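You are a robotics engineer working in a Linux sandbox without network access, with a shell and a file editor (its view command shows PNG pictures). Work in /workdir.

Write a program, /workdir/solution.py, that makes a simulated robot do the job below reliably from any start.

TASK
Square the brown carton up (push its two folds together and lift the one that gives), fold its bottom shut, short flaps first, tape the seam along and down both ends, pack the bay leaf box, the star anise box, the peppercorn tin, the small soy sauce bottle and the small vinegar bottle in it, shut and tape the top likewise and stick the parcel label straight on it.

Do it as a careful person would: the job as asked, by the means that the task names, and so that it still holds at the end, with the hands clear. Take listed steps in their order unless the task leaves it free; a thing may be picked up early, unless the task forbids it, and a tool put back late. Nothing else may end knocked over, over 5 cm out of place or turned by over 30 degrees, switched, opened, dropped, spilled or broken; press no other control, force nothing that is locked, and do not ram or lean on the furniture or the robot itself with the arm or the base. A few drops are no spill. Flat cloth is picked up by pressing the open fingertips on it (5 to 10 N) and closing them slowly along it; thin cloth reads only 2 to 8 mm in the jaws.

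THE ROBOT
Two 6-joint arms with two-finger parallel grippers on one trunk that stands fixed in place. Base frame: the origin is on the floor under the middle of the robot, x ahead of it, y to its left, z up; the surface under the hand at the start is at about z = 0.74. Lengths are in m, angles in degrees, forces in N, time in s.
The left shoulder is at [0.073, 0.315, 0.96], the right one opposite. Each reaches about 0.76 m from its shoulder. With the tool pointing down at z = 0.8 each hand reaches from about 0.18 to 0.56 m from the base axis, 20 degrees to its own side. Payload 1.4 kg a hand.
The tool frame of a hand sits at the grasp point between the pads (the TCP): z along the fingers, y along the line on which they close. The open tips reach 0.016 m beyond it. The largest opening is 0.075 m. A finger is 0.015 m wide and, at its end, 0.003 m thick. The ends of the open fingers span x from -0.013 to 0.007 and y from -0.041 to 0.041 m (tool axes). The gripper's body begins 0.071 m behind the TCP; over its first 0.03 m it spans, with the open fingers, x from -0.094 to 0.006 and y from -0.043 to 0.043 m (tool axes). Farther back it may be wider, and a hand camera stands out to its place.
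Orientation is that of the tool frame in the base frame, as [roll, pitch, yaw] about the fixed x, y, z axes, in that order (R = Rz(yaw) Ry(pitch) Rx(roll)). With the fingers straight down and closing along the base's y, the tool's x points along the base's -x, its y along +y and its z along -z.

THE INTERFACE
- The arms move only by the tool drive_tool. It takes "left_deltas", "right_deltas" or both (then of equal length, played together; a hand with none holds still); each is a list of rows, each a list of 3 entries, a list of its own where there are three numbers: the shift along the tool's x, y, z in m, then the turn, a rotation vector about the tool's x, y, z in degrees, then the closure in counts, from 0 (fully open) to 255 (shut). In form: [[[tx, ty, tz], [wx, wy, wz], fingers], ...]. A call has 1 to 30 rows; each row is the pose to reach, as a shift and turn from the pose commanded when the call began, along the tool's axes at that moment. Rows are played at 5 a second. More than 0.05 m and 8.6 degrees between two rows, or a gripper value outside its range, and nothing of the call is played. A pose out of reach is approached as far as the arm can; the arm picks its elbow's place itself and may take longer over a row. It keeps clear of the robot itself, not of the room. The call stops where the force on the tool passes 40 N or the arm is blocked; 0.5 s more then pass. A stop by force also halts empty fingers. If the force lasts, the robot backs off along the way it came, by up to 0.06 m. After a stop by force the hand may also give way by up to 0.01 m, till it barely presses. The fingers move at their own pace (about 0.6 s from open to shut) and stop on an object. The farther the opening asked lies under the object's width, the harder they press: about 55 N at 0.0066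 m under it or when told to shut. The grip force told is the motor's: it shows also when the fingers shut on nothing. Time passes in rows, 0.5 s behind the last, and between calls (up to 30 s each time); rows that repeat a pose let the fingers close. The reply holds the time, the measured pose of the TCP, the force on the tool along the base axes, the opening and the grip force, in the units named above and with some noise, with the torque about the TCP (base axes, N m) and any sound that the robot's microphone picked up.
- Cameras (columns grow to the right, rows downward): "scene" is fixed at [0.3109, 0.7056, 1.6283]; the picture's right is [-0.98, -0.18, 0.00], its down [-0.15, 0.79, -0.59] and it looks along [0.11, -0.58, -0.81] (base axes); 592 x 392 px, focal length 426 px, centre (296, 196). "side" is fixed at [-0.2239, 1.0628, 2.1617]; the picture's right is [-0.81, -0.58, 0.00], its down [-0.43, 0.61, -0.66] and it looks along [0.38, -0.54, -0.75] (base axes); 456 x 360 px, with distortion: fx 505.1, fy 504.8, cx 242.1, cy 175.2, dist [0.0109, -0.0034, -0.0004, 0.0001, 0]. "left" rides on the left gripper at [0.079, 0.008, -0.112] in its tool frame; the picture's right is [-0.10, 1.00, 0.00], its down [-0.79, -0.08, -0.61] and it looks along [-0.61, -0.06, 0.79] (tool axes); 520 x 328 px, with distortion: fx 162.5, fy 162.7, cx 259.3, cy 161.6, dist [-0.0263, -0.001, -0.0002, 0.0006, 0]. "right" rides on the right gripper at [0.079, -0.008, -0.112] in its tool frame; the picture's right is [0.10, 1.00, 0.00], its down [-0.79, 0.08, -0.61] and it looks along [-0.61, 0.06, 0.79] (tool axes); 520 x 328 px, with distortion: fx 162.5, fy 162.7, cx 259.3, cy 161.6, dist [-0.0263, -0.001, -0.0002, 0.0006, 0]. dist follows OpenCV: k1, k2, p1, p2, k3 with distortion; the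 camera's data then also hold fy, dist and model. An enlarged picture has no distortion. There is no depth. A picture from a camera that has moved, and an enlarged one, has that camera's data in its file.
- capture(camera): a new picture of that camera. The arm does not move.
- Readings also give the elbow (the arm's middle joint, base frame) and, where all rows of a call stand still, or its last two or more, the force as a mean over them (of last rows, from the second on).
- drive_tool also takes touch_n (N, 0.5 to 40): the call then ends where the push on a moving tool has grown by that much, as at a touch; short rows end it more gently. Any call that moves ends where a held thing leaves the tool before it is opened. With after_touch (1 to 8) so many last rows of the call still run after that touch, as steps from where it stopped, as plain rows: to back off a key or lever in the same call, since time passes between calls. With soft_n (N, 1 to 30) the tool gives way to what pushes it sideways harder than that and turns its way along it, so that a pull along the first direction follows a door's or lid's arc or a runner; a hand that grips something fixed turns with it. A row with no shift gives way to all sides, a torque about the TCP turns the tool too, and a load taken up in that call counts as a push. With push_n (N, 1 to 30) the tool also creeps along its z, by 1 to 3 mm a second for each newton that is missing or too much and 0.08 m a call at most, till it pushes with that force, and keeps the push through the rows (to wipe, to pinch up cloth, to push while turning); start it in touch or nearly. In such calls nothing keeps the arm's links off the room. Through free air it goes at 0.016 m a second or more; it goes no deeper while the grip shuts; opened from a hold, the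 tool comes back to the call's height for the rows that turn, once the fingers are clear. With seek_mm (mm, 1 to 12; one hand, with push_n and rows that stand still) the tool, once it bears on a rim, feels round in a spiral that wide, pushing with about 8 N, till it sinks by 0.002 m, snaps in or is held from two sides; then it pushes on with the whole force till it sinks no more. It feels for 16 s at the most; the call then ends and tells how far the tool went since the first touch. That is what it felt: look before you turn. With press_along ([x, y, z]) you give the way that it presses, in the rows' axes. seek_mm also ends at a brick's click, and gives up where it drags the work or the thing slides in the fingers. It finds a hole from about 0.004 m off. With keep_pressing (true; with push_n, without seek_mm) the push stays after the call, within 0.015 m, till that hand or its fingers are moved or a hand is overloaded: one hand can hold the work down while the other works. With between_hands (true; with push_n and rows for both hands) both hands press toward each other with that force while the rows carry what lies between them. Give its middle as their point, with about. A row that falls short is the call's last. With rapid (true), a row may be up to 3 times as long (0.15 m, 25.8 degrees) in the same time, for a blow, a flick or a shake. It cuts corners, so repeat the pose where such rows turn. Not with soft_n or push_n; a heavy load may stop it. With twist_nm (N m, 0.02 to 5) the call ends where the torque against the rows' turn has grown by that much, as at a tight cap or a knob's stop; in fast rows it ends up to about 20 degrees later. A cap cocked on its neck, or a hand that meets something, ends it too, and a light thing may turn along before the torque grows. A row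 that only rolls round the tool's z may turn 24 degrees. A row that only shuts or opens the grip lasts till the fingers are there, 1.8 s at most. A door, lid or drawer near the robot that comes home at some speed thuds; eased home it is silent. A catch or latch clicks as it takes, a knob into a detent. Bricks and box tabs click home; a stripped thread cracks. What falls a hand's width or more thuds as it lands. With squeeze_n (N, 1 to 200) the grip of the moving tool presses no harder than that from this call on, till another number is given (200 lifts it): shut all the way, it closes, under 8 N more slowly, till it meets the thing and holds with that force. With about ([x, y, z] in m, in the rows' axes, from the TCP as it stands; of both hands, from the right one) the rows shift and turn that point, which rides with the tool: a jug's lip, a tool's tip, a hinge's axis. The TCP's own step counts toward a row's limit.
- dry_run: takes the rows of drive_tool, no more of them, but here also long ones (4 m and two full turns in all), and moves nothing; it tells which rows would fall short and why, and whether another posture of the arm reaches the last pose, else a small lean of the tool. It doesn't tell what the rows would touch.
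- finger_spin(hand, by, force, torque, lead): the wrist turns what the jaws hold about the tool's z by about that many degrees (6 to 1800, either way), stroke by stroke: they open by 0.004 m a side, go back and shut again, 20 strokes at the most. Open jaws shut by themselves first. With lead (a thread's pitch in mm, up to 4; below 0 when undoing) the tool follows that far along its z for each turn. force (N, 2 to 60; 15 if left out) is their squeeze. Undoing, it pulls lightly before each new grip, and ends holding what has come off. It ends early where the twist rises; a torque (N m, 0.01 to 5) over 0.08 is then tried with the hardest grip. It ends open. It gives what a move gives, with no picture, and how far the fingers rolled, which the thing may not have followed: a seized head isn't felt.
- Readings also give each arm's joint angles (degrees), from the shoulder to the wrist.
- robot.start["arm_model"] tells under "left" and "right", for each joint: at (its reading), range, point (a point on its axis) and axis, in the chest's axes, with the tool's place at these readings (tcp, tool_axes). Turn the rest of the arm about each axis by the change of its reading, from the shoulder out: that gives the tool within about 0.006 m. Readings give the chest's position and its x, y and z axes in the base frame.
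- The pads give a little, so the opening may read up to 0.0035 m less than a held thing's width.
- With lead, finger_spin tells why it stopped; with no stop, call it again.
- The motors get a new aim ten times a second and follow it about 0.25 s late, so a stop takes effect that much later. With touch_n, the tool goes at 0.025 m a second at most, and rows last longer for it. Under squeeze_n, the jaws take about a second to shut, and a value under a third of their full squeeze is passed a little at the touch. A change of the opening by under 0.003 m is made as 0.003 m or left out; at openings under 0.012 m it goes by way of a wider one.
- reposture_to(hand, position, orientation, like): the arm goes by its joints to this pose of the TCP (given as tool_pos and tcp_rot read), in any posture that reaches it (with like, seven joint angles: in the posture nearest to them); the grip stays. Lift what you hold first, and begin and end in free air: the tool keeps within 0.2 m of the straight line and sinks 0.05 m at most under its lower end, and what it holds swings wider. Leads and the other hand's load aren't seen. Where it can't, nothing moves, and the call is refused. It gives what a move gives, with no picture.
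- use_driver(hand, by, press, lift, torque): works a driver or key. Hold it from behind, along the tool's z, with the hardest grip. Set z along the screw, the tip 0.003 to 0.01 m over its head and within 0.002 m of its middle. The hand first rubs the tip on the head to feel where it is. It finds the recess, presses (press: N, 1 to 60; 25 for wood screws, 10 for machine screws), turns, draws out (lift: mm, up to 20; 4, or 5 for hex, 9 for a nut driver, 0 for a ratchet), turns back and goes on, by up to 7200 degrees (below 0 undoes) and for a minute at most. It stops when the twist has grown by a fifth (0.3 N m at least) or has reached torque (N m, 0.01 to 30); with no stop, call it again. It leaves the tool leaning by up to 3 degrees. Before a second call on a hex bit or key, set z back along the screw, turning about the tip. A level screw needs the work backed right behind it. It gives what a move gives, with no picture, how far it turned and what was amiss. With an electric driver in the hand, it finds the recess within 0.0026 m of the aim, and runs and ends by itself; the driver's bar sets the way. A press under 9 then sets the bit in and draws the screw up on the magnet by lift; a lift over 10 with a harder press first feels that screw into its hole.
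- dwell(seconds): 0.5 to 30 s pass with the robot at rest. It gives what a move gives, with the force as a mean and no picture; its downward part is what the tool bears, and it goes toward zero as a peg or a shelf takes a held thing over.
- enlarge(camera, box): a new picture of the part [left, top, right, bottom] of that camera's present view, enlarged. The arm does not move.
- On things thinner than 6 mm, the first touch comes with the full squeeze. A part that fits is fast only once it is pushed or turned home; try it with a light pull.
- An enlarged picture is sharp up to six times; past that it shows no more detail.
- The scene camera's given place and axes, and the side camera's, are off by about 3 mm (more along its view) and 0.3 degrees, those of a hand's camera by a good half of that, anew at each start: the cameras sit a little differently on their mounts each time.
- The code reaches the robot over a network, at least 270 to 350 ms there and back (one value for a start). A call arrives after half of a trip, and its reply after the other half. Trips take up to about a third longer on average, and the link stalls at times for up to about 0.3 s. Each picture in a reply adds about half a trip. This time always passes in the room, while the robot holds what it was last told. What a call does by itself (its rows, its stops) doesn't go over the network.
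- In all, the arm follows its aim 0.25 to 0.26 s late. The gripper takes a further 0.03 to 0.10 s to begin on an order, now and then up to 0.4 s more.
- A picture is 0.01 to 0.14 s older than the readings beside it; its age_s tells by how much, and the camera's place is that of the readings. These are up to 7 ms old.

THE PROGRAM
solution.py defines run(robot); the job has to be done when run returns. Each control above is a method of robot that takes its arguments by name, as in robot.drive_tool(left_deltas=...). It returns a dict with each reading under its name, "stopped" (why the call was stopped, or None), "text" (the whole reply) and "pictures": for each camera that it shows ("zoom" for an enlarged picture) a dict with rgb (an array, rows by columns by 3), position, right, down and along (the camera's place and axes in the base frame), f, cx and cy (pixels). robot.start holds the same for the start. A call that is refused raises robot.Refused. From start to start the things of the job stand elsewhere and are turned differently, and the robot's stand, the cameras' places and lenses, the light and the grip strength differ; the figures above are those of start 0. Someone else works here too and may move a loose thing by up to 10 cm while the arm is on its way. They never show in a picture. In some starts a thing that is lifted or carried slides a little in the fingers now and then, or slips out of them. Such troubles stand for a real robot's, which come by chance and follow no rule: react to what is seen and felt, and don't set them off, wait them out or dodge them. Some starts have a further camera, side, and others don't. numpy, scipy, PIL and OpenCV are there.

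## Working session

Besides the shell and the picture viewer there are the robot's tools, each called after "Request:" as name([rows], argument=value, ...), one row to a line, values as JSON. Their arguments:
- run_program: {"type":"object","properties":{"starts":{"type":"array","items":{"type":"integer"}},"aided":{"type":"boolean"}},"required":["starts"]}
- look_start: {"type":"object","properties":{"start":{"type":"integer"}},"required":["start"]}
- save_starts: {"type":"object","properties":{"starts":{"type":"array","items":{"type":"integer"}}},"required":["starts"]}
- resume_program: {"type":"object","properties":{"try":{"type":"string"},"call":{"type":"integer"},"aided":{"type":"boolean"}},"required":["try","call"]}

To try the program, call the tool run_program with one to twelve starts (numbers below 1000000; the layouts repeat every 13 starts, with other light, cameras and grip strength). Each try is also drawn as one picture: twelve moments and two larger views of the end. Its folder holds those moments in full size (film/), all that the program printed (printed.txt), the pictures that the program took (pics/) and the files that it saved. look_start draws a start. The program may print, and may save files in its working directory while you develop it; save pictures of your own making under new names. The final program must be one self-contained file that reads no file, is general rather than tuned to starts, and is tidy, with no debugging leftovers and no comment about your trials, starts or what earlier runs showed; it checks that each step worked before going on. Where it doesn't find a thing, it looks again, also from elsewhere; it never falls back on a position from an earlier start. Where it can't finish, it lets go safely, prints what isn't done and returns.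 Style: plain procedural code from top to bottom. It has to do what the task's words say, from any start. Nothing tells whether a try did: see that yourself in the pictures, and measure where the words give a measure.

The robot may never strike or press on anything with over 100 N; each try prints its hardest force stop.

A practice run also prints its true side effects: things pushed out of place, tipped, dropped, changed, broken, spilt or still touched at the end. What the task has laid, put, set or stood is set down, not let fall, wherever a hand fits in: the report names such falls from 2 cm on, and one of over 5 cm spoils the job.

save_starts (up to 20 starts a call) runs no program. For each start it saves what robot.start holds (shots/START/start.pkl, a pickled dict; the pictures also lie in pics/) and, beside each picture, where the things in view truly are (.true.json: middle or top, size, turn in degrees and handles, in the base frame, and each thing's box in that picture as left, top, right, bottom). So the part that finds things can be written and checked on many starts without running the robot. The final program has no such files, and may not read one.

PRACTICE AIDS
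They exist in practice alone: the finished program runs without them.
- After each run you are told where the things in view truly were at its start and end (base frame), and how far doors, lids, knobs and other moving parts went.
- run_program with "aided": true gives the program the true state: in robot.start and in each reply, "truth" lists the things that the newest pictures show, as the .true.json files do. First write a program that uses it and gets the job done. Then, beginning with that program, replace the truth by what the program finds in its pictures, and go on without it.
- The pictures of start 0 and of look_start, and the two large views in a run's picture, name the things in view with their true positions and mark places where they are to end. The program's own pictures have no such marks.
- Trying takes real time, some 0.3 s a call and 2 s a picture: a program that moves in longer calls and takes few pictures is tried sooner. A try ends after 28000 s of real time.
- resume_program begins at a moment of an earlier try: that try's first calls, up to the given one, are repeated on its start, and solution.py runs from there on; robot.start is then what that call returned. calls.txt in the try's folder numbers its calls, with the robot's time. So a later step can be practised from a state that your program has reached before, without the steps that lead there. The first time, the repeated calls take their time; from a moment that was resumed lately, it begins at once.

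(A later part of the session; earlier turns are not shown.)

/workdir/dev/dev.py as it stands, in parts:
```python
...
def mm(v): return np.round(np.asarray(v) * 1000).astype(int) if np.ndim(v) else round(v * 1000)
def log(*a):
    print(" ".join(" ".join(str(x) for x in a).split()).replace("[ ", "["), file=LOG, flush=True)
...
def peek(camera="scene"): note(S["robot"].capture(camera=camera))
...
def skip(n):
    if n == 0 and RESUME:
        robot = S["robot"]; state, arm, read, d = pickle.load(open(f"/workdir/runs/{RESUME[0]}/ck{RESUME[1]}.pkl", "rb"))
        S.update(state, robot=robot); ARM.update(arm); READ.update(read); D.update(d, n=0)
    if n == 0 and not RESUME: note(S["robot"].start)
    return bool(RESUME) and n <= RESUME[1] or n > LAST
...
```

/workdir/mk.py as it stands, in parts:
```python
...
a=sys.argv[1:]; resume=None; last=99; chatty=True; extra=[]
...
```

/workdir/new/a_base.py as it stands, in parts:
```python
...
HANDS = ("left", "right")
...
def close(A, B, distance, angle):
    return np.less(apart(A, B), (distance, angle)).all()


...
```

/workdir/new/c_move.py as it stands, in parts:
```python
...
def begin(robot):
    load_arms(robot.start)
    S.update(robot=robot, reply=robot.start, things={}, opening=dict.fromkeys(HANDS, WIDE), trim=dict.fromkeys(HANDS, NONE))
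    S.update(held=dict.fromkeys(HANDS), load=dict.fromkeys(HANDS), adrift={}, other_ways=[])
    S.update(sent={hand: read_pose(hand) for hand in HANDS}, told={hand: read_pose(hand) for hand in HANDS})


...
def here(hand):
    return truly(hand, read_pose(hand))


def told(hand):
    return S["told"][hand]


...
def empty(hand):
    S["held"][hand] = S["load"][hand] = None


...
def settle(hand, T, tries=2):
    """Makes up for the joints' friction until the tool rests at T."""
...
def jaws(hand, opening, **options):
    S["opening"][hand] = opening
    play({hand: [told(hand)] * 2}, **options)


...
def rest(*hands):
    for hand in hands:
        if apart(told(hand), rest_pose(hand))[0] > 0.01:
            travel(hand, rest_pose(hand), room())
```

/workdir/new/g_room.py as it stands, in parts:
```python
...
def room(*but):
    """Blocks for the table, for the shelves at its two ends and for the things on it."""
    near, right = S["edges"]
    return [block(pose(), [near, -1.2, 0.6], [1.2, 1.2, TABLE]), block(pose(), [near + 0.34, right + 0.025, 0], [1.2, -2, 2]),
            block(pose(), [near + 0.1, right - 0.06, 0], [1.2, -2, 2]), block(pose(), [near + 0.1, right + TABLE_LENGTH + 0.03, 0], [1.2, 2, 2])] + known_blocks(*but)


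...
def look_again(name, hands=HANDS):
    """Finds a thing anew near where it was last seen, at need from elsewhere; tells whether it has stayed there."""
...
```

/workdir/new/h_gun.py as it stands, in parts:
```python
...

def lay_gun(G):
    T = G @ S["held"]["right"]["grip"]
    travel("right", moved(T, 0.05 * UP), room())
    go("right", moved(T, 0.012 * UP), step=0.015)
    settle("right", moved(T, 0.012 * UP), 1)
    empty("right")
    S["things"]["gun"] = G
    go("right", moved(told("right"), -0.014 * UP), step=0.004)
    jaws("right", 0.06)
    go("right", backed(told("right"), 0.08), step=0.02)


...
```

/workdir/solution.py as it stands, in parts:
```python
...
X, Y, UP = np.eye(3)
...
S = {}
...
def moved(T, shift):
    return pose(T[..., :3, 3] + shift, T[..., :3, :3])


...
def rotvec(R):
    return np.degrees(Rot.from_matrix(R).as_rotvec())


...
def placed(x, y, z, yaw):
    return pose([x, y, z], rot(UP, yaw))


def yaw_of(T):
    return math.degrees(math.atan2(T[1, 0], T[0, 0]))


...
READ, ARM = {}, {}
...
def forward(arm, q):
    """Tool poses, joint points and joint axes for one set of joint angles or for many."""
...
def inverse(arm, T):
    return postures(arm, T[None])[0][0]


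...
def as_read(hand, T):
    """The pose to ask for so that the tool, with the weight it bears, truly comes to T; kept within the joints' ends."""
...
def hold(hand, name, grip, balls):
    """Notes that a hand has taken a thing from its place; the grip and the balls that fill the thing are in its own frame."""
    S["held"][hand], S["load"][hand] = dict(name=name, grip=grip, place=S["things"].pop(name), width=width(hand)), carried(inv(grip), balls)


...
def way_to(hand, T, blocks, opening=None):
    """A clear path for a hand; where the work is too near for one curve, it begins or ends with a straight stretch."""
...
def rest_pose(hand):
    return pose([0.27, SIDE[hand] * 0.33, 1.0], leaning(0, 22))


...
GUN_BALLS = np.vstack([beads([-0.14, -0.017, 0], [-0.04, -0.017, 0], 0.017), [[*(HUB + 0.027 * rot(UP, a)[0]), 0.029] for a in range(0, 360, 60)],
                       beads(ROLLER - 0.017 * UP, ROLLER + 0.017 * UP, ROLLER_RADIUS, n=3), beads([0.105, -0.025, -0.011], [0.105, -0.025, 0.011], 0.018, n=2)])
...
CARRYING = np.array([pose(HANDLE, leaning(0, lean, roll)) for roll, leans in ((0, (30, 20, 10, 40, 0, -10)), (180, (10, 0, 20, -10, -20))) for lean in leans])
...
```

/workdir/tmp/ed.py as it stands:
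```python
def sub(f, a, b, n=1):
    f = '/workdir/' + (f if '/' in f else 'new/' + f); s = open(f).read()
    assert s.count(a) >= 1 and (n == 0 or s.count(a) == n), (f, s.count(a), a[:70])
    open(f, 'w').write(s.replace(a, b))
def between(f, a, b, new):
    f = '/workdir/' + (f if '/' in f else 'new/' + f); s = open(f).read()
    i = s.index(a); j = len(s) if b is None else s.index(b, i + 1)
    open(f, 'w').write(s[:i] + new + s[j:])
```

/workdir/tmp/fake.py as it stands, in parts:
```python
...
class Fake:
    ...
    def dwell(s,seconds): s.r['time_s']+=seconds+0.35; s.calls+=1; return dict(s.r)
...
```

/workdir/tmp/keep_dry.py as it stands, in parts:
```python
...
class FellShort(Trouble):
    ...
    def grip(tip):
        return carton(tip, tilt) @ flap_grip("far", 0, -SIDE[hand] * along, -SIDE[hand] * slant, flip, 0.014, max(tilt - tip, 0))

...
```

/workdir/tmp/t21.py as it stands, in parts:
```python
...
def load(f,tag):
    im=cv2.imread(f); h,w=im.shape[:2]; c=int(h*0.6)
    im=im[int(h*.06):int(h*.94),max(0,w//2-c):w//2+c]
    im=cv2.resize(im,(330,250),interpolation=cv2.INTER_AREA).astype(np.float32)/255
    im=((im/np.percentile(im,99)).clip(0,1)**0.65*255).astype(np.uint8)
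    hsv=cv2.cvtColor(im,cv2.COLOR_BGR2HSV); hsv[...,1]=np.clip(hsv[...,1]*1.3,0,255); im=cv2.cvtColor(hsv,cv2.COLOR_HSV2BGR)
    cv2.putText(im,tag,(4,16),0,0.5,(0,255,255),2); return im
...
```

View /workdir/tmp/mont.jpg

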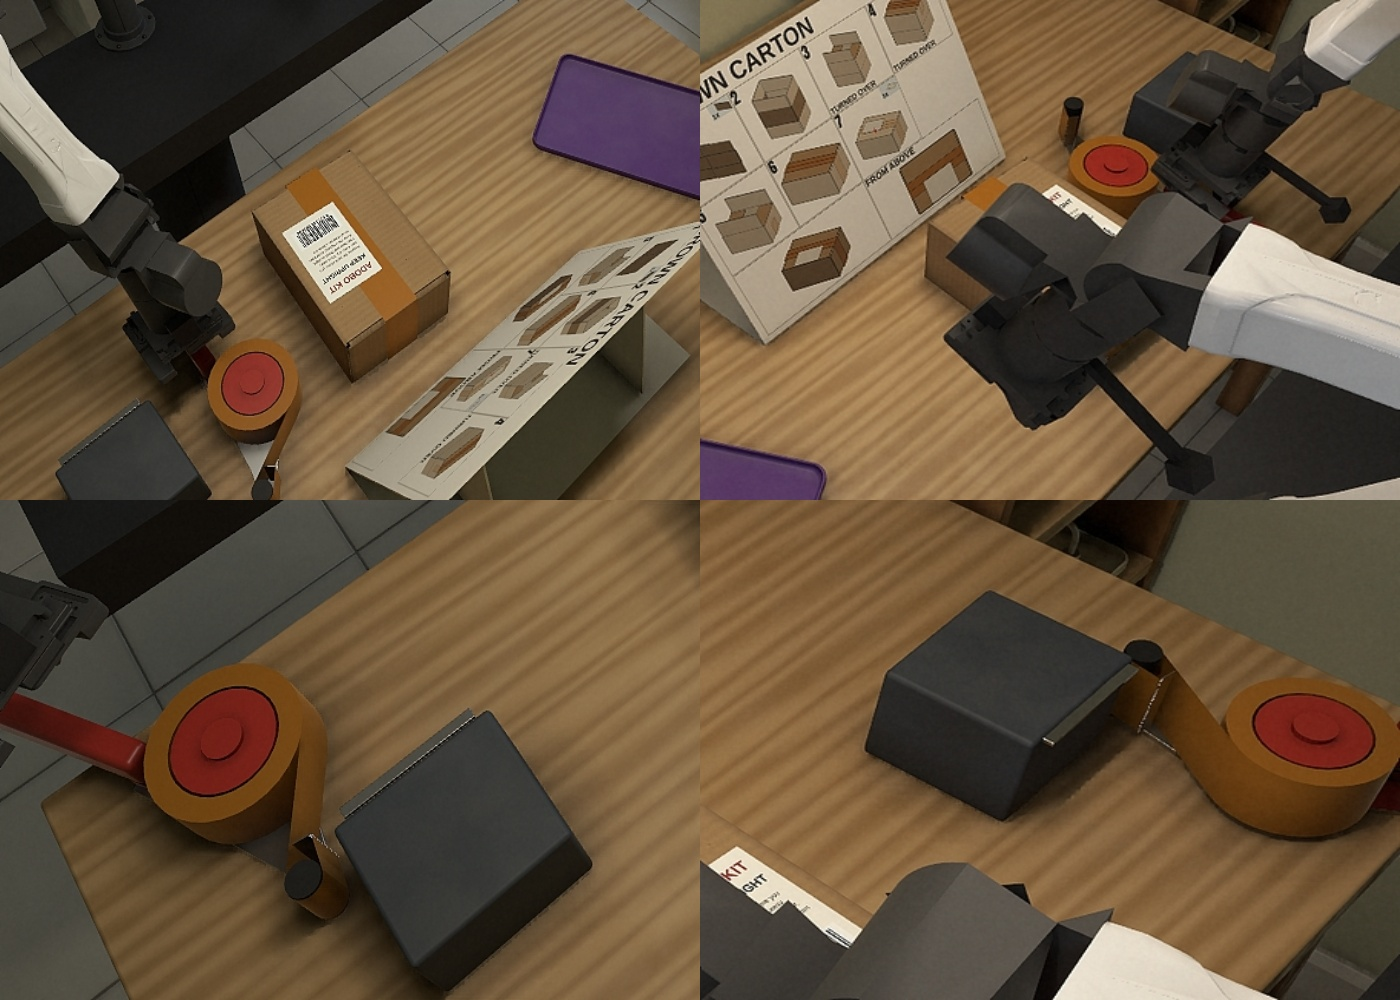

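```bash
cd /workdir && cat > tmp/t30.py <<'E'
import pickle, sys, os, json
os.chdir('/workdir/tmp')
src=open('/workdir/runs/113_start1004/solution.py').read()
exec(compile(src,'sol','exec'))
state, arm, read, d = pickle.load(open('/workdir/runs/113_start1004/ck12.pkl','rb'))
S.update(state); ARM.update(arm); READ.update(read)
home=S["gun's home"]; print('home',home[:3,3],yaw_of(home))
T=home@CARRYING[2]
print('T',T[:3,3],inverse(ARM['right'],T).round(1), inverse(ARM['right'],moved(T,0.05*UP)).round(1))
q=np.array([22.4, 28.6, 125.1, 14.5, 95.5, 18.1])
H=forward(ARM['right'],q)[0]
print('here',H[:3,3], rotvec(H[:3,:3]@T[:3,:3].T))
G=placed(0.283,-0.43,0.769,32)
T0=G@CARRYING[2]
print('T0',T0[:3,3],inverse(ARM['right'],moved(T0,0.05*UP)).round(1))
S['things']['gun']=G; S['reply']={'right_grip_width':0.0218,'left_grip_width':0.075}
print(S['things'].keys(), S['things']['feeder'][:3,3], yaw_of(S['things']['feeder']))
S['reply']['left_tool_pos']=rest_pose('left')[:3,3]; S['reply']['left_tcp_rot']=Rot.from_matrix(rest_pose('left')[:3,:3]).as_euler('xyz',degrees=True)
hold('right','gun',CARRYING[2],GUN_BALLS); S['told']['right']=moved(T0,0.05*UP); S['opening']['right']=0; S['adrift']={}
path=way_to('right',moved(T,0.05*UP),room())
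for P in path: print(P[:3,3].round(3), inverse(ARM['right'],P).round(0), inverse(READ['right'],as_read('right',P)).round(0))
E
OMP_NUM_THREADS=1 python3 tmp/t30.py; cat runs/113_start1004/printed.txt | tail; cat new/g_room.py | head -60
```

```text
home [ 0.43  -0.16   0.769] 0.030093994487570035
T [ 0.364 -0.177  0.766] [ 21.6  31.3 116.4  25.7  94.1  17.9] [ 21.5  24.3 113.2  35.9  94.1  17.9]
here [ 0.357 -0.179  0.756] [ 0.745 -5.361  0.41 ]
T0 [ 0.236 -0.479  0.766] [-40.4   8.3 134.9  36.5  81.2 -75.5]
dict_keys(['carton', 'board', 'tray', 'feeder', 'gun']) [ 0.447 -0.311  0.815] -88.75369668853124
[ 0.252 -0.484  0.827] [-40.   7. 133.  36.  80. -73.] [-40.   6. 132.  36.  79. -73.]
[ 0.273 -0.488  0.844] [-38.   5. 131.  36.  79. -70.] [-38.   4. 130.  35.  77. -70.]
[ 0.288 -0.49   0.857] [-38.   4. 129.  35.  78. -68.] [-38.   3. 128.  34.  76. -67.]
[ 0.307 -0.491  0.875] [-36.   3. 127.  35.  77. -64.] [-36.   2. 126.  33.  75. -64.]
[ 0.324 -0.49   0.893] [-35.   1. 125.  35.  76. -61.] [-35.   0. 124.  33.  74. -61.]
[ 0.346 -0.485  0.92 ] [-34.  -1. 122.  34.  75. -56.] [-33.  -2. 121.  32.  73. -56.]
[ 0.366 -0.473  0.947] [-31.  -3. 120.  35.  73. -51.] [-31.  -4. 118.  31.  71. -50.]
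[ 0.382 -0.45   0.973] [-28.  -5. 117.  35.  71. -44.] [-28.  -6. 116.  32.  69. -43.]
[ 0.39  -0.417  0.989] [-24.  -7. 115.  37.  70. -35.] [-24.  -8. 114.  34.  68. -35.]
[ 0.386 -0.373  0.988] [-19.  -7. 115.  41.  69. -26.] [-19.  -8. 114.  37.  67. -25.]
[ 0.376 -0.338  0.977] [-15.  -6. 115.  44.  69. -18.] [-15.  -8. 114.  41.  67. -18.]
[ 0.364 -0.306  0.963] [-11.  -5. 116.  47.  69. -10.] [-11.  -6. 115.  44.  67. -10.]
[ 0.354 -0.274  0.949] [ -6.  -2. 116.  49.  70.  -1.] [ -6.  -3. 115.  46.  68.  -2.]
[ 0.355 -0.24   0.937] [  0.   3. 114.  49.  71.   8.] [  0.   1. 113.  47.  70.   8.]
[ 0.373 -0.21   0.927] [  6.   7. 111.  47.  74.  16.] [  6.   6. 110.  44.  73.  15.]
[ 0.392 -0.188  0.915] [ 10.  12. 108.  43.  77.  20.] [ 10.  10. 107.  40.  77.  19.]
[ 0.401 -0.174  0.892] [ 14.  16. 108.  40.  82.  21.] [ 14.  15. 107.  37.  81.  21.]
[ 0.395 -0.169  0.867] [ 17.  19. 109.  38.  86.  20.] [ 17.  18. 108.  35.  86.  20.]
[ 0.386 -0.17   0.848] [ 19.  21. 110.  37.  89.  20.] [ 19.  20. 109.  35.  89.  20.]
[ 0.375 -0.173  0.83 ] [ 20.  23. 112.  36.  92.  19.] [ 20.  22. 111.  34.  92.  19.]
[ 0.364 -0.177  0.816] [ 22.  24. 113.  36.  94.  18.] [ 22.  23. 112.  34.  94.  18.]
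Could not put the tape gun back: the arm stopped in row 1 (right hand): the force on the tool passed its limit at 40 N (the readings are from after the stop); the commanded pose is now the measured one.
The carton is packed, taped and labelled.
# ---------------------------------------------------------------- the room

TABLE_LENGTH = 1.3
SHAPES = {"board": ([-0.212, 0, -0.1], [0.212, 0.305, 0.003]), "feeder": ([-0.06, -0.028, -0.075], [0.06, 0.085, -0.001]),
          "label": ([-0.038, -0.057, -0.002], [0.038, 0, 0]), "tray": ([-0.094, -0.154, -0.012], [0.094, 0.154, 0]),
          **{name: (-good["size"] / 2, good["size"] / 2) for name, good in GOODS.items()}}


def known_blocks(*but):
    """Blocks that fill the things on the table, except for those named; a flap's name leaves out that flap."""
    things = {name: T for name, T in S["things"].items() if name not in but}
    blocks = [block(things[name], *corners) for name, corners in SHAPES.items() if name in things]
    if "gun" in things:
        blocks += gun_blocks(things["gun"])
    if "carton" in things:
        blocks += carton_blocks(things["carton"], S["upper"], S["lower"], but) if S["upper"] else [block(things["carton"], [-0.127, -0.26, 0], [0.127, 0.11, 0.008])]
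    return blocks


def room(*but):
    """Blocks for the table, for the shelves at its two ends and for the things on it."""
    near, right = S["edges"]
    return [block(pose(), [near, -1.2, 0.6], [1.2, 1.2, TABLE]), block(pose(), [near + 0.34, right + 0.025, 0], [1.2, -2, 2]),
            block(pose(), [near + 0.1, right - 0.06, 0], [1.2, -2, 2]), block(pose(), [near + 0.1, right + TABLE_LENGTH + 0.03, 0], [1.2, 2, 2])] + known_blocks(*but)


def glance(place, radius=0.2, hands=HANDS):
    """Pictures of a place from the fixed cameras and from those hands that see it."""
    pictures = [look(camera, place, radius) for camera in S["whole"]]
    for hand in hands:
        lens = here(hand) @ pose(LENS)
        if unit(place - lens[:3, 3]) @ lens[:3, :3] @ [-0.61, 0, 0.79] > 0.55:
            pictures.append(look(hand))
    return pictures


def without(picture, blocks):
    """A picture in which some blocks, and whatever is in line with them, count as hidden."""
    sight, grid = picture["sight"].copy(), np.array(list(itertools.product(np.linspace(-1, 1, 7), repeat=3)))
    for back, half in blocks:
        places = apply(inv(back), grid * (half + 0.003))
        places = places[(places - picture["T"][:3, 3]) @ picture["T"][:3, 2] > 0.02]
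        if len(places):
            cv2.fillConvexPoly(sight, cv2.convexHull(project(picture, places)[0].astype(np.int32)), 0)
    return dict(picture, sight=sight, colours=colours(picture))


def over_table(picture):
    """A picture in which whatever is seen against the floor or the shelf counts as hidden."""
    spots = on_level(picture, np.indices(picture["sight"].shape)[::-1].transpose(1, 2, 0), TABLE)
    return dict(picture, sight=picture["sight"] * ((spots[..., 0] > S["edges"][0] + 0.01) & (spots[..., 1] < S["edges"][1] + TABLE_LENGTH - 0.01)))


def find_good(name, pictures, low, high, step, any_way):
    """The pose and the score of one of the goods, standing or lying as it last did; with any_way a round one may do either."""
    good, old, pictures = GOODS[name], S["things"].get(name), [over_table(picture) for picture in pictures]
    floor = TABLE + 0.004 * (np.abs(apply(inv(S["things"]["tray"]), [*(low + high) / 2, TABLE])[:2]) < (0.085, 0.145)).all()
    low, high = np.maximum(low, (S["edges"][0] + 0.025, -1)), np.minimum(high, (1, S["edges"][1] + TABLE_LENGTH - 0.025))

    def fit(toppled):
```

```bash
cd /workdir && cp solution.py tmp/dev113.py && cat > solution.py <<'E'
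import cv2, numpy as np
def run(robot):
    print(robot.start["text"][:1500])
    r = robot.dwell(seconds=1)
    print(r["text"][:900])
    for cam in ("scene", "side", "right"):
        r = robot.capture(camera=cam)
        for t in r.get("truth") or []:
            if "gun" in t["name"] or "tape" in t["name"]: print(cam, {k: v for k, v in t.items() if k != "box"})
E
```

```text
(no output)
```

Request:
resume_program(try="113_start1004", call=940, aided=true)

```text
start 1004: the program ran to its end; ended at 1833 s after 4 calls; force stops 0; side effects: padala gun is still touched; picture: runs/114_start1004/film.png
truly, at the start (base frame, m): bay leaf box middle [0.612, 0.527, 0.76], turned 118.0 degrees; brown carton inside top [0.365, 0.2, 0.818], turned -90.0 degrees; star anise box middle [0.497, 0.467, 0.764], turned 118.0 degrees; peppercorn tin middle [0.423, 0.521, 0.772], turned 118.0 degrees; small soy sauce bottle middle [0.609, 0.62, 0.784], turned 118.0 degrees; small vinegar bottle middle [0.516, 0.571, 0.784], turned 118.0 degrees; parcel label middle [0.444, -0.31, 0.815], turned -90.0 degrees; brown carton back bottom flap middle [0.321, 0.05, 0.751], turned to 0.0 degrees (shut 90.0, open 0.0); brown carton back wall middle [0.41, 0.05, 0.751], turned to 178.0 degrees (shut 90.0, open 0.0); brown carton front bottom flap middle [0.321, 0.2, 0.742], turned to 0.0 degrees (shut 90.0, open 0.0); red tape gun middle [0.43, -0.16, 0.769], turned 0.0 degrees; brown carton back top flap middle [0.499, 0.05, 0.751], turned to 0.0 degrees (shut 90.0, open 0.0); brown carton left bottom flap middle [0.325, 0.235, 0.748], turned to 0.0 degrees (shut 90.0, open 0.0); brown carton left wall middle [0.41, 0.235, 0.748], turned to 2.0 degrees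 (shut 90.0, open 0.0); brown carton front top flap middle [0.499, 0.2, 0.742], turned to 0.0 degrees (shut 90.0, open 0.0); brown carton left top flap middle [0.495, 0.235, 0.748], turned to 0.0 degrees (shut 90.0, open 0.0)
truly, at the end (base frame, m): brown carton middle [0.427, -0.037, 0.792], turned 175.0 degrees; brown carton inside top [0.433, 0.04, 0.748], turned 175.0 degrees; star anise box middle [0.497, 0.062, 0.767], turned 86.0 degrees; peppercorn tin middle [0.502, -0.01, 0.775], turned 146.0 degrees; small vinegar bottle middle [0.422, 0.066, 0.784], turned -41.0 degrees; parcel label middle [0.431, 0.014, 0.845], turned -96.0 degrees; red tape gun middle [0.45, -0.152, 0.812], turned 0.0 degrees; brown carton front top flap middle [0.43, 0.002, 0.843], turned to 90.1 degrees (shut 90.0, open 0.0); label feeder middle [0.47, -0.31, 0.777], turned -90.0 degrees; brown carton front bottom flap middle [0.43, 0.002, 0.742], turned to 90.0 degrees (shut 90.0, open 0.0); brown carton right top flap middle [0.36, 0.046, 0.839], turned to 89.9 degrees (shut 90.0, open 0.0); brown carton left top flap middle [0.507, 0.034, 0.839], turned to 89.8 degrees (shut 90.0, open 0.0); brown carton right wall middle [0.322, 0.05, 0.792], turned to 89.7 degrees (shut 90.0, open 0.0); brown carton back top flap middle [0.436, 0.079, 0.843], turned to 90.1 degrees (shut 90.0, open 0.0); brown carton left bottom flap middle [0.507, 0.034, 0.745], turned to 89.7 degrees (shut 90.0, open 0.0); brown carton left wall middle [0.545, 0.031, 0.792], turned to 89.7 degrees (shut 90.0, open 0.0)
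truly, parts that move: brown carton back bottom flap turns from 90 (shut) to 0 (open) degrees: 0 at the start, -1.7 to 90.3 on the way, 90 at the end; brown carton back wall turns from 90 (shut) to 0 (open) degrees: 178 at the start, 45 to 178 on the way, 90.3 at the end; brown carton front bottom flap turns from 90 (shut) to 0 (open) degrees: 0 at the start, -0.1 to 90.3 on the way, 90 at the end; brown carton back top flap turns from 90 (shut) to 0 (open) degrees: 0 at the start, -0.6 to 90.3 on the way, 90.1 at the end; brown carton left bottom flap turns from 90 (shut) to 0 (open) degrees: 0 at the start, 0 to 153.1 on the way, 89.7 at the end; brown carton left wall turns from 90 (shut) to 0 (open) degrees: 2 at the start, 2 to 135 on the way, 89.7 at the end; brown carton front top flap turns from 90 (shut) to 0 (open) degrees: 0 at the start, -1.5 to 90.3 on the way, 90.1 at the end; brown carton left top flap turns from 90 (shut) to 0 (open) degrees: 0 at the start, -1.2 to 104.3 on the way, 89.8 at the end
time_s: 1829.9
left_tool_pos: [0.2699, 0.3294, 0.9988]
left_tcp_rot: [-178.9, 23.1, -177.9]
left_contact_force: [-0.4, -0.8, -0.9]
left_wrist_torque: [0.02, -0.08, -0.04]
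left_grip_width: 0.0
left_finger_force: 41.8
left_joint angles: [-9.7, -24.7, 0.0, 119.9, 62.0, 85.9, -7.0]
left_elbow: [-0.029, 0.2851, 1.1999]
right_tool_pos: [0.3912, -0.1718, 0.8365]
right_tcp_rot: [-179.0, 15.4, -176.9]
right_contact_force: [-0.6, 0.7, 3.4]
right_wrist_torque: [-0.19, -0.55, 0.04]
right_grip_width: 0.0218
right_finger_force: 54.9
right_joint angles: [21.7, 21.6, 0.0, 111.9, 32.2, 95.8, 17.9]
right_elbow: [0.169, -0.257, 1.2051]
chest position: [-0.0, -0.0, 0.9599]
chest axes: [[1.0, 0.0, 0.0001], [0.0, 1.0, 0.0], [-0.0001, 0.0, 1.0]]
time_s: 1831.8
left_tool_pos: [0.2699, 0.3294, 0.9989]
left_tcp_rot: [-178.9, 23.1, -177.9]
left_contact_force: [0.3, -0.6, -0.8]
left_mean force: [0.08, -0.17, -1.08]
left_wrist_torque: [0.03, -0.03, -0.03]
left_grip_width: 0.0
left_finger_force: 42.3
left_joint angles: [-9.7, -24.7, 0.0, 119.9, 62.0, 85.9, -7.0]
left_elbow: [-0.029, 0.2851, 1.1999]
right_tool_pos: [0.3912, -0.1718, 0.8364]
right_tcp_rot: [-179.0, 15.4, -176.9]
right_contact_force: [-1.5, -0.2, 3.0]
right_mean force: [-1.2, 0.05, 3.16]
right_wrist_torque: [-0.2, -0.56, -0.01]
right_grip_width: 0.0218
right_finger_force: 54.9
right_joint angles: [21.7, 21.6, 0.0, 111.9, 32.2, 95.8, 17.9]
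right_elbow: [0.169, -0.257, 1.2051]
chest position: [-0.0, -0.0, 0.9599]
chest axes: [[1.0, 0.0, 0.0001], [0.0, 1.0, 0.0], [-0.0001, 0.0, 1.0]]
scene {'name': 'red tape gun', 'centre': [0.45, -0.152, 0.812], 'size': [0.307, 0.125, 0.058], 'yaw': 0.0, 'tilt': 17, 'foot_top_z': [0.738, 0.886], 'handles': [[0.361, -0.169, 0.84]]}
side {'name': 'red tape gun', 'centre': [0.45, -0.152, 0.812], 'size': [0.307, 0.125, 0.058], 'yaw': 0.0, 'tilt': 17, 'foot_top_z': [0.738, 0.886], 'handles': [[0.361, -0.169, 0.84]]}
right {'name': 'red tape gun', 'centre': [0.45, -0.152, 0.812], 'size': [0.307, 0.125, 0.058], 'yaw': 0.0, 'tilt': 17, 'foot_top_z': [0.738, 0.886], 'handles': [[0.36, -0.169, 0.84]]}
```

```bash
cd /workdir && cat mk.py && ls x | tail -8 && grep -n "squeeze_n" new/*.py | cut -c1-170 && cat new/k_tape.py
```

```text
#!/usr/bin/env python3
"""mk.py [-r try ckpt] [-l last] [-q] [extra files]  |  mk.py final"""
import sys,glob,re,py_compile
a=sys.argv[1:]; resume=None; last=99; chatty=True; extra=[]
final=a==['final']
while a and not final:
    x=a.pop(0)
    if x=='-r': resume=(glob.glob('/workdir/runs/'+a.pop(0)+'*')[0].split('/')[-1],int(a.pop(0)))
    elif x=='-l': last=int(a.pop(0))
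    elif x=='-q': chatty=False
    else: extra.append(x)
src=''.join(open(f).read() for f in sorted(glob.glob('/workdir/new/[a-y]_*.py'))); run=open('/workdir/new/z_run.py').read()
if final: out=''.join(l for l in (src+run).splitlines(True) if '#dbg' not in l)
else: out=src+f'RESUME={resume!r}; LAST={last}; CHATTY={chatty}\n'+open('/workdir/dev/dev.py').read()+run+''.join(open(f).read() for f in extra)
open('/workdir/solution.py','w').write(out); py_compile.compile('/workdir/solution.py',doraise=True)
if resume:
    t=re.search(rf'CHECK {resume[1]} .* t=([\d.]+)',open(f'/workdir/runs/{resume[0]}/log.txt').read()).group(1)
    print(resume[0],[l.strip() for l in open(f'/workdir/runs/{resume[0]}/calls.txt') if abs(float(l.split()[1])-float(t))<0.11])
fold1.py
lab1.py
look1.py
meet.py
pivot.py
probe.py
topple.py
twice.py
new/h_gun.py:20:        jaws("right", 0.0, squeeze_n=200)
new/i_open.py:226:    jaws(hand, 0.0, squeeze_n=20)
new/j_flaps.py:84:        play({hand: [told(hand)] * 2 for hand in grips}, squeeze_n=squeeze)
new/m_pack.py:91:        jaws("left", 0.0, squeeze_n=HOLDS[name][1])
new/n_label.py:123:        jaws("right", 0.0, squeeze_n=40)
# ---------------------------------------------------------------- taping a seam

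LOW, LEVEL, RIM = TOP - 0.058, TOP + ROLLER_RADIUS, END + ROLLER_RADIUS
GUN_WAY = [(-END - 0.035, LOW, 86), (-RIM, TOP + 0.02, 86), (0.0, LEVEL, 75), (0.07, LEVEL, 40), (RIM, TOP, 40), (RIM + 0.02, TOP, 40), (RIM, LOW, 64), (RIM, LOW, 40)]
STEADIES = np.array([tip_at([x, y, TOP], leaning(way, tilt, roll)) for x in (0.035, 0.048, 0.06) for y in (0.05, 0.01, -0.03) for way in (-120, -150)
                     for tilt in (38, 48) for roll in range(-180, 180, 30)])


def on_roof(above):
    """The left hand, in the carton's frame, with a fingertip on each long flap."""
    return tip_at([0, 0.08, TOP + above], aim([0, -sin(47), -cos(47)], X))


def gun_outline(B, *stop):
    T = B @ rolling(*stop) @ WORKING
    return np.vstack([outline("right", T), carried(B @ rolling(*stop), GUN_BALLS)])


def press_room(B, poses, blocks, balls):
    """The room that the left hand has for pressing on the shut carton at B with each of some poses."""
    return np.min([ease("left", moved(B @ poses, above * UP), blocks + carton_blocks(B, SHUT, SHUT), balls) for above in (0, 0.04)], 0)


def press_down(T, force):
    """Brings the left fingertips from above to the top of the carton at the pose T and presses there."""
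    travel("left", moved(T, 0.04 * UP), room(), 0.0)
    for above, push in ((0.015, 0), (0, 0.4 * force), (0, force)):
        servo({"left": effort(moved(T, above * UP), -push * UP, free=UP * (above == 0))})


def steadying(B):
    """The left hand's pose for holding the carton down beside the seam while the gun is at its left end, and the room it has."""
    score = press_room(B, STEADIES, room("carton", "gun"), np.vstack([gun_outline(B, *stop) for stop in GUN_WAY[3:]]))
    k = (np.minimum(score, 0.65) + 0.2 * score + STEADIES[:, :2, 3] @ [-8, 2]).argmax()
    return STEADIES[k], score[k]


def taping_place(height):
    load = carried(inv(WORKING), GUN_BALLS)
    needs = [("right", rolling(*stop) @ WORKING, 0.022, load) for stop in GUN_WAY[::-1]]
    needs += [("left", T, 0.045, None) for T in (on_roof(0), on_roof(0.09), backed(corner_grip("near", 46, S["slant"]), 0.038))]
    needs += [(hand, pose((PIVOT if height == ON_FLAPS else WAIST) + 0.035 * SIDE[hand] * X) @ nips(hand)[0][::2], WIDE, None) for hand in HANDS]

    def between_hands(B):
        first = ease("left", B @ on_roof(0)[None], (), np.vstack([gun_outline(B, *stop) for stop in GUN_WAY[:3]]), 0.045)[0]
        log("     ", B[:2, 3], round(yaw_of(B)), first.round(2), steadying(B)[1].round(2)) if S.get("verbose") else None  #dbg
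        return min(first, steadying(B)[1])

    return best_place(needs, height, np.arange(35, 71, 5), between_hands, leftmost=0.0)[0]


def press_roof():
    """Presses both long flaps shut with the left hand, and keeps them so."""
    for _ in range(4):
        travel("left", S["things"]["carton"] @ on_roof(0.095), room(), WIDE)
        stayed = find_carton(["left"])
        if S["upper"] != SHUT and not close(S["things"]["carton"], S["taping place"], 0.025, 9):
            drag("near", pinch_long_flap("near"), S["taping place"])
        elif stayed:
            break
    B = S["things"]["carton"]
    go("left", B @ on_roof(0.065), step=0.015)
    shutting = [(0.04, 2, WIDE), (0.03, 7, 0.065), (0.02, 10, 0.05), (0.01, 12, 0.04)] if S["upper"] != SHUT else [(0.012, 0, 0.034), (0, 6, 0.034)]
    for above, force, S["opening"]["left"] in [(0.055, 0, WIDE), *shutting, (0, 15, 0.034), (0, 15, 0.034)]:
        miss = servo({"left": effort(B @ on_roof(above), -force * UP, free=UP * (above == 0))})["left"]
    log("  roof", mm(miss), truth_line("roof"))  #dbg
    if abs(miss[2]) > 0.012:
        raise Trouble("the long flaps do not lie flat")
    expect(B, SHUT, S["lower"])


def roll_to(y, z, slope, way, force):
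    """Takes the gun's roller to y and z over the seam, pushing along a way; returns the y and z where it has got to."""
    B = S["things"]["carton"]
    G, way = B @ rolling(y, z, slope), B[:3, :3] @ way
    T = G @ WORKING
    moment = np.cross(apply(G, ROLLER) - T[:3, 3], force * way)
    S["trim"]["right"] = S["trim"]["right"] - way * (way @ S["trim"]["right"])
    miss = servo({"right": effort(T, force * way, moment, way, apply(inv(WORKING), ROLLER))}, 0.012)["right"] @ B[:3, :3]
    log("  roll", mm([y, z]), round(slope), round(force, 1), "at", mm(miss + [0, y, z]), "trim", mm(S["trim"]["right"] @ B[:3, :3]), true_roller(), said())  #dbg
    if np.linalg.norm(miss) > 0.075:
        raise Trouble("the tape gun has lost the carton")
    return np.array([y, z]) + miss[1:]


def working_grip():
    if gun_room(S["things"]["gun"], WORKING[None])[0] < 0.15:
        park_gun()
    return WORKING


def bring_gun():
    """Takes the gun to the carton's right end while the left hand keeps the flaps shut; a gun that has sunk in the fingers is gripped anew."""
    for tries in range(4):
        take_gun(working_grip)
        level = np.clip(gun_droop(), -3.5, 3.5)
        if tries == 0:
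            press_roof()
        travel("right", S["things"]["carton"] @ rolling(*GUN_WAY[0]) @ WORKING, room())
        droop, held = gun_droop() - level, S["held"]["right"]
        if droop < 2.5 + tries / 2:
            return
        held["grip"] = pose(HANDLE, rot(Y, -0.7 * droop) @ WORKING[:3, :3])
        S["load"]["right"] = carried(inv(held["grip"]), GUN_BALLS)
        lay_gun(held["place"])
    raise Trouble("the tape gun does not stay put in the fingers")


def roll_on_top(y, slope):
    """Rolls the gun along the carton's top to y; returns the roller's height."""
    z = roll_to(y, LEVEL, slope, -UP, 5)[1]
    if z < LEVEL - 0.016:
        raise Trouble("the tape gun has slipped off the carton's top")
    return z


def set_on_top(y):
    """Lifts the roller over the carton's right edge and sets it down at y, or else a little farther in; returns that y and its height."""
    for start in (y, y + 0.014):
        for back, above, force in ((0.024, 0.016, 0), (0.012, 0.014, 0), (0, 0.01, 0), (0, 0, 2.5), (0, 0, 5)):
            z = roll_to(start - back, LEVEL + above, 86, -UP * (force > 0), force)[1]
        if z > LEVEL - 0.012:
            return start, z
    raise Trouble("the tape gun does not get onto the carton's top")


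def tape_up(harder):
    """Rolls the tape up the carton's right end and onto its top; returns where the roller stands.

    The carton's place is put right by where the wall is felt. As it may only have swayed, the roller also goes back toward the edge."""
    for y in (-RIM - 0.02, -RIM - 0.008):
        roll_to(y, LOW, 86, NONE, 0)
    touch, _, wall = [roll_to(-RIM, LOW, 86, Y, force)[0] for force in (2, 5, 5)]
    heights = np.linspace(LOW, TOP - 0.002, 7)[1:]
    wall = max([roll_to(wall, z, 86, Y, harder + np.interp(z, [TOP - 0.02, TOP], [5, 3.6]))[0] for z in heights][:-1])
    slid, back = max(0, wall + RIM - 0.009), np.clip(wall - touch, 0.003, 0.01) + 0.008 * harder
    S["things"]["carton"] = S["things"]["carton"] @ pose(slid * Y)
    start, top = set_on_top(wall - slid + 0.024)
    for y in np.linspace(start, start - back, 4)[1:]:
        if roll_to(y, LEVEL, 86, -UP, 5 + harder)[1] < top - 0.005:
            return set_on_top(start)[0]
    return y


def tape_along(start):
    """Rolls the tape along the seam, while the left hand moves from the flaps to beside the seam; returns the roller's height."""
    B = S["things"]["carton"]
    for y in np.linspace(start, 0.0, 7)[1:]:
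        roll_on_top(y, np.interp(y, [-0.1, -0.03], [86, 75]))
    go("left", here("left"), backed(here("left"), 0.1), step=0.015)
    travel("left", rest_pose("left"), room(), 0.0)
    for y in np.linspace(0.0, 0.07, 5)[1:]:
        top = roll_on_top(y, np.interp(y, [0, 0.07], [75, 40]))
    press_down(B @ steadying(B)[0], 19)
    for y, force in ((0.085, 6), (0.093, 6), (0.101, 5.5), (0.109, 3.5)):
        roll_to(y, top, 40, -UP, force)
    return top


def tape_down(top, harder):
    """Rolls the tape down the carton's left end, cuts it and takes both hands away."""
    for y, z in ((END + 0.004, top + 0.003), (RIM + 0.02, top), (RIM + 0.02, top - 0.024), (RIM + 0.008, top - 0.024)):
        reached = roll_to(y, z, 40, NONE, 0)
    if reached[1] > top - 0.012:
        raise Trouble("the tape gun does not get over the carton's edge")
    wall = roll_to(RIM, z, 40, -Y, 2.5)[0]
    for z in np.linspace(z, top - LEVEL + LOW, 6):
        wall = max(roll_to(wall, z, 40, -Y, 5.8 + harder)[0], RIM - 0.025)
    for slope in (48, 56, 64):
        roll_to(wall, z, slope, -Y, 4.5)
    roll_to(wall + 0.02, z, 50, NONE, 0)
    go("left", here("left"), backed(here("left"), 0.08), step=0.015)
    rest("left")
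    go("right", S["things"]["carton"] @ rolling(wall + 0.03, TOP + 0.07, 50) @ WORKING, step=0.015)


def look_at_tape():
    """Looks at the shut carton's right end and, for as long as some of the tape does not show, from elsewhere; tells whether none is missing."""
    find_carton()
    pictures, B = [], S["things"]["carton"]
    for hand, place, facing in (("right", [0, -END, 0.03], -Y), ("left", [0, 0.04, TOP], unit(Y + UP)), ("right", [0, -0.04, TOP], UP)):
        travel(hand, lookout(hand, apply(B, place), B[:3, :3] @ facing), room())
        pictures += glance(B[:3, 3])
        for picture in pictures[-3:]: keep("taped", picture["rgb"])  #dbg
        rest(hand)
        shows = tape_shows(pictures)
        if shows.min() > 0:
            break
    return S["upper"] == SHUT and shows.min() >= 0


def tape_seam():
    """Lays one strip of tape up the carton's right end, along the seam and down its left end; after a gap, the next pass presses harder."""
    harder = S.get("harder", 0.0)
    bring_gun()
    tape_down(tape_along(tape_up(harder)), harder)
    lay_gun(S["held"]["right"]["place"])
    S["harder"] = 0.0 if look_at_tape() else harder + 0.7
    if S["harder"]:
        raise Trouble("the tape does not lie all along the seam")
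```

```bash
cd /workdir/tmp && cat > e114.py <<'E'
from ed import sub
sub('h_gun.py','''def lay_gun(G):
    T = G @ S["held"]["right"]["grip"]
''','''def lay_gun(G):
    """Lays the gun down at G; one that has sunk in the fingers meets the table nose first and may turn back in a looser grip."""
    T = G @ S["held"]["right"]["grip"]
''')
sub('h_gun.py','''    settle("right", moved(T, 0.012 * UP), 1)
    empty("right")
''','''    log("  lay gun", mm(here("right")[:3, 3] - told("right")[:3, 3]))  #dbg
    if here("right")[2, 3] > told("right")[2, 3] + 0.018:
        jaws("right", 0.0, squeeze_n=10)
    else:
        settle("right", moved(T, 0.012 * UP), 1)
    empty("right")
''')
E
python3 e114.py && cd .. && cat > x/lay1.py <<'E'
def run(robot):
    begin(robot); skip(0); S["reply"] = robot.start
    home = S["gun's home"]; T = home @ CARRYING[2]
    hold("right", "gun", CARRYING[2], GUN_BALLS); S["opening"]["right"] = 0.0
    S["told"]["right"] = moved(T, 0.05 * UP); S["sent"]["right"] = as_read("right", S["told"]["right"])
    global after_call
    old = after_call
    def after_call(paths):
        old(paths); r = S["reply"]; peek("side"); t = D["fresh"].get("red tape gun", {})
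        log("   at", mm(here("right")[:3, 3] - T[:3, 3]), r["right_contact_force"], r["right_grip_width"], r["right_finger_force"], t.get("centre"), t.get("tilt"), t.get("foot_top_z"), t.get("handles"))
    lay_gun(home)
    look_again("gun", ["right"]); log(close(S["things"]["gun"], home, 0.03, 15))
    rest(*HANDS)
E
./mk.py -r 113_start1004 12 -q x/lay1.py
```

```text
113_start1004 ['929 1809.9 s dwell']
```

Request:
resume_program(try="113_start1004", call=940, aided=true)

```text
start 1004: the program ran to its end; ended at 1849 s after 18 calls; force stops 0; side effects: none; picture: runs/115_start1004/film.png
truly, at the start (base frame, m): bay leaf box middle [0.612, 0.527, 0.76], turned 118.0 degrees; brown carton inside top [0.365, 0.2, 0.818], turned -90.0 degrees; star anise box middle [0.497, 0.467, 0.764], turned 118.0 degrees; peppercorn tin middle [0.423, 0.521, 0.772], turned 118.0 degrees; small soy sauce bottle middle [0.609, 0.62, 0.784], turned 118.0 degrees; small vinegar bottle middle [0.516, 0.571, 0.784], turned 118.0 degrees; parcel label middle [0.444, -0.31, 0.815], turned -90.0 degrees; brown carton back bottom flap middle [0.321, 0.05, 0.751], turned to 0.0 degrees (shut 90.0, open 0.0); brown carton back wall middle [0.41, 0.05, 0.751], turned to 178.0 degrees (shut 90.0, open 0.0); brown carton front bottom flap middle [0.321, 0.2, 0.742], turned to 0.0 degrees (shut 90.0, open 0.0); red tape gun middle [0.43, -0.16, 0.769], turned 0.0 degrees; brown carton back top flap middle [0.499, 0.05, 0.751], turned to 0.0 degrees (shut 90.0, open 0.0); brown carton left bottom flap middle [0.325, 0.235, 0.748], turned to 0.0 degrees (shut 90.0, open 0.0); brown carton left wall middle [0.41, 0.235, 0.748], turned to 2.0 degrees (shut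 90.0, open 0.0); brown carton front top flap middle [0.499, 0.2, 0.742], turned to 0.0 degrees (shut 90.0, open 0.0); brown carton left top flap middle [0.495, 0.235, 0.748], turned to 0.0 degrees (shut 90.0, open 0.0)
truly, at the end (base frame, m): brown carton middle [0.427, -0.037, 0.792], turned 175.0 degrees; parcel label middle [0.431, 0.014, 0.845], turned -96.0 degrees; label feeder middle [0.47, -0.31, 0.777], turned -90.0 degrees; brown carton right top flap middle [0.36, 0.046, 0.839], turned to 89.9 degrees (shut 90.0, open 0.0); brown carton back top flap middle [0.436, 0.079, 0.843], turned to 90.1 degrees (shut 90.0, open 0.0); brown carton back wall middle [0.439, 0.117, 0.792], turned to 90.3 degrees (shut 90.0, open 0.0); red tape gun middle [0.435, -0.158, 0.769], turned 0.0 degrees; brown carton right wall middle [0.322, 0.05, 0.792], turned to 89.7 degrees (shut 90.0, open 0.0); brown carton front top flap middle [0.43, 0.002, 0.843], turned to 90.1 degrees (shut 90.0, open 0.0); brown carton left top flap middle [0.507, 0.034, 0.839], turned to 89.8 degrees (shut 90.0, open 0.0); goods tray middle [0.535, 0.534, 0.746], turned 118.0 degrees
truly, parts that move: brown carton back bottom flap turns from 90 (shut) to 0 (open) degrees: 0 at the start, 0 to 0 on the way, 0 at the end; brown carton back wall turns from 90 (shut) to 0 (open) degrees: 178 at the start, 90.3 to 178 on the way, 90.3 at the end; brown carton front bottom flap turns from 90 (shut) to 0 (open) degrees: 0 at the start, 0 to 0 on the way, 0 at the end; brown carton back top flap turns from 90 (shut) to 0 (open) degrees: 0 at the start, 0 to 90.1 on the way, 90.1 at the end; brown carton left bottom flap turns from 90 (shut) to 0 (open) degrees: 0 at the start, 0 to 0 on the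 way, 0 at the end; brown carton left wall turns from 90 (shut) to 0 (open) degrees: 2 at the start, 2 to 89.7 on the way, 89.7 at the end; brown carton front top flap turns from 90 (shut) to 0 (open) degrees: 0 at the start, 0 to 90.1 on the way, 90.1 at the end; brown carton left top flap turns from 90 (shut) to 0 (open) degrees: 0 at the start, 0 to 89.8 on the way, 89.8 at the end
```

```bash
cd /workdir && cat runs/115_*/log.txt | cut -c1-200
```

```text
at [30 8 72] [-1.0, -0.2, 3.1] 0.0218 55.0 [0.45, -0.152, 0.812] 17 [0.738, 0.886] [[0.361, -0.169, 0.84]]
anchored right [0.038 7.94 ]
at [32 8 32] [-1.1, 0.3, 3.4] 0.0218 54.9 [0.456, -0.152, 0.783] 6 [0.739, 0.827] [[0.363, -0.169, 0.792]]
lay gun [32 8 20]
at [26 6 26] [1.2, 1.1, -0.6] 0.0221 11.7 [0.45, -0.154, 0.778] 4 [0.739, 0.817] [[0.356, -0.171, 0.784]]
at [10 2 13] [-3.5, -1.9, 8.4] 0.0221 11.8 [0.435, -0.158, 0.769] 0 [0.74, 0.798] [[0.341, -0.175, 0.769]]
at [5 1 4] [0.7, -0.6, 2.3] 0.0598 0.0 [0.435, -0.158, 0.769] 0 [0.74, 0.798] [[0.341, -0.175, 0.769]]
at [-16 -3 71] [-0.4, 0.4, -1.8] 0.0598 0.0 [0.435, -0.158, 0.769] 0 [0.74, 0.798] [[0.341, -0.175, 0.769]]
seen gun [0.437 -0.158 0.769] 0 0.78 miss [2 0] -0 [0.67 0.47 0.43 0.4 ]
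True
at [-95 -152 230] [1.4, 0.3, -2.2] 0.0598 0.1 [0.435, -0.158, 0.769] 0 [0.74, 0.798] [[0.341, -0.175, 0.769]]
```

```bash
cd /workdir/tmp && cat > e115.py <<'E'
from ed import sub
sub('h_gun.py','''    if here("right")[2, 3] > told("right")[2, 3] + 0.018:
        jaws("right", 0.0, squeeze_n=10)
    else:
        settle("right", moved(T, 0.012 * UP), 1)
''','''    if close(here("right"), told("right"), 0.018, 4):
        settle("right", moved(T, 0.012 * UP), 1)
    else:
        jaws("right", 0.0, squeeze_n=10)
''')
E
python3 e115.py && cd .. && ./mk.py final && wc solution.py && grep -n "log(\|dbg\|pickle\|open(\|truth\|keep(\|D\[" solution.py | head; python3 -m pyflakes solution.py 2>&1 | head; python3 - <<'E'
import ast,re
s=open('/workdir/solution.py').read(); t=ast.parse(s)
names=[n.name for n in t.body if isinstance(n,(ast.FunctionDef,ast.ClassDef))]
for n in t.body:
    if isinstance(n,ast.Assign):
        names+=[x.id for tg in n.targets for x in ast.walk(tg) if isinstance(x,ast.Name)]
print('unused:',[n for n in names if len(re.findall(r'\b'+n+r'\b',s))<2])
import builtins
for f in ast.walk(t):
    if isinstance(f,ast.FunctionDef):
        st={x.id for x in ast.walk(f) if isinstance(x,ast.Name) and isinstance(x.ctx,ast.Store)}
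        ld={x.id for x in ast.walk(f) if isinstance(x,ast.Name) and isinstance(x.ctx,ast.Load)}
        args={a.arg for a in f.args.args}
        u=(st|args)-ld-{'_'}
        if u: print(f.name,u)
print('longest line',max(map(len,s.split('\n'))))
E
grep -n "#" solution.py | cut -c1-170
```

```text
  2647  17764 133047 solution.py
142:        READ[hand] = dict(
146:        ARM[hand] = dict(READ[hand], mount=pose())
324:    return forward(ARM[hand], inverse(READ[hand], T))[0]
329:    arm, held = READ[hand], S["held"][hand]
402:            rows[hand + "_deltas"] = [[D[:3, 3].tolist(), rotvec(D[:3, :3]).tolist(), closure] for D in deltas]
687:        ARM[hand].update(off=np.degrees(own[0]), seat=about(READ[hand]["point"][0], own[1]), mount=about(LENS, own[2]))
836:        logs = np.log(cv2.GaussianBlur(picture["rgb"].astype(np.float32), (0, 0), 0.7) + 8)
967:    light = seen * np.log(sample(picture["rgb"][..., 0].astype(np.float32), uv) + 8)
1214:        logs = np.log(cv2.GaussianBlur(picture["rgb"].astype(np.float32), (0, 0), 0.9) + 10)
1321:        logs = np.log(cv2.GaussianBlur(picture["rgb"].astype(np.float32), (0, 0), 1.2) + 5)
python3.13: No module named pyflakes
unused: ['run']
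longest line 191
28:# ---------------------------------------------------------------- poses
126:# ---------------------------------------------------------------- the arms and the room they need
191:LINK_BERTHS = LINK_RADII + np.array([0.005] * 5 + [0.03] + [0.005] * 4 + [0.01, 0.025, 0.015, 0.005])  # what the robot keeps between its arms
305:# ---------------------------------------------------------------- moving
308:MOST_LAG = (0.1, 18.0)  # a tool that stays farther behind its command counts as blocked
531:# ---------------------------------------------------------------- pictures
629:# ---------------------------------------------------------------- measuring the arms
749:# ---------------------------------------------------------------- finding the coloured things
941:# ---------------------------------------------------------------- the table and the flat carton, seen from above
996:# ---------------------------------------------------------------- the shapes of carton and tape gun
1060:# ---------------------------------------------------------------- the room
1209:# ---------------------------------------------------------------- finding the squared carton by its edges
1328:# ---------------------------------------------------------------- taking the tape gun and laying it down
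1434:# ---------------------------------------------------------------- squaring the carton up and standing it up
1668:# ---------------------------------------------------------------- folding the flaps
1853:# ---------------------------------------------------------------- taping a seam
2051:# ---------------------------------------------------------------- turning the carton over
2193:# ---------------------------------------------------------------- packing
2395:# ---------------------------------------------------------------- the label
2577:# ---------------------------------------------------------------- the job
```

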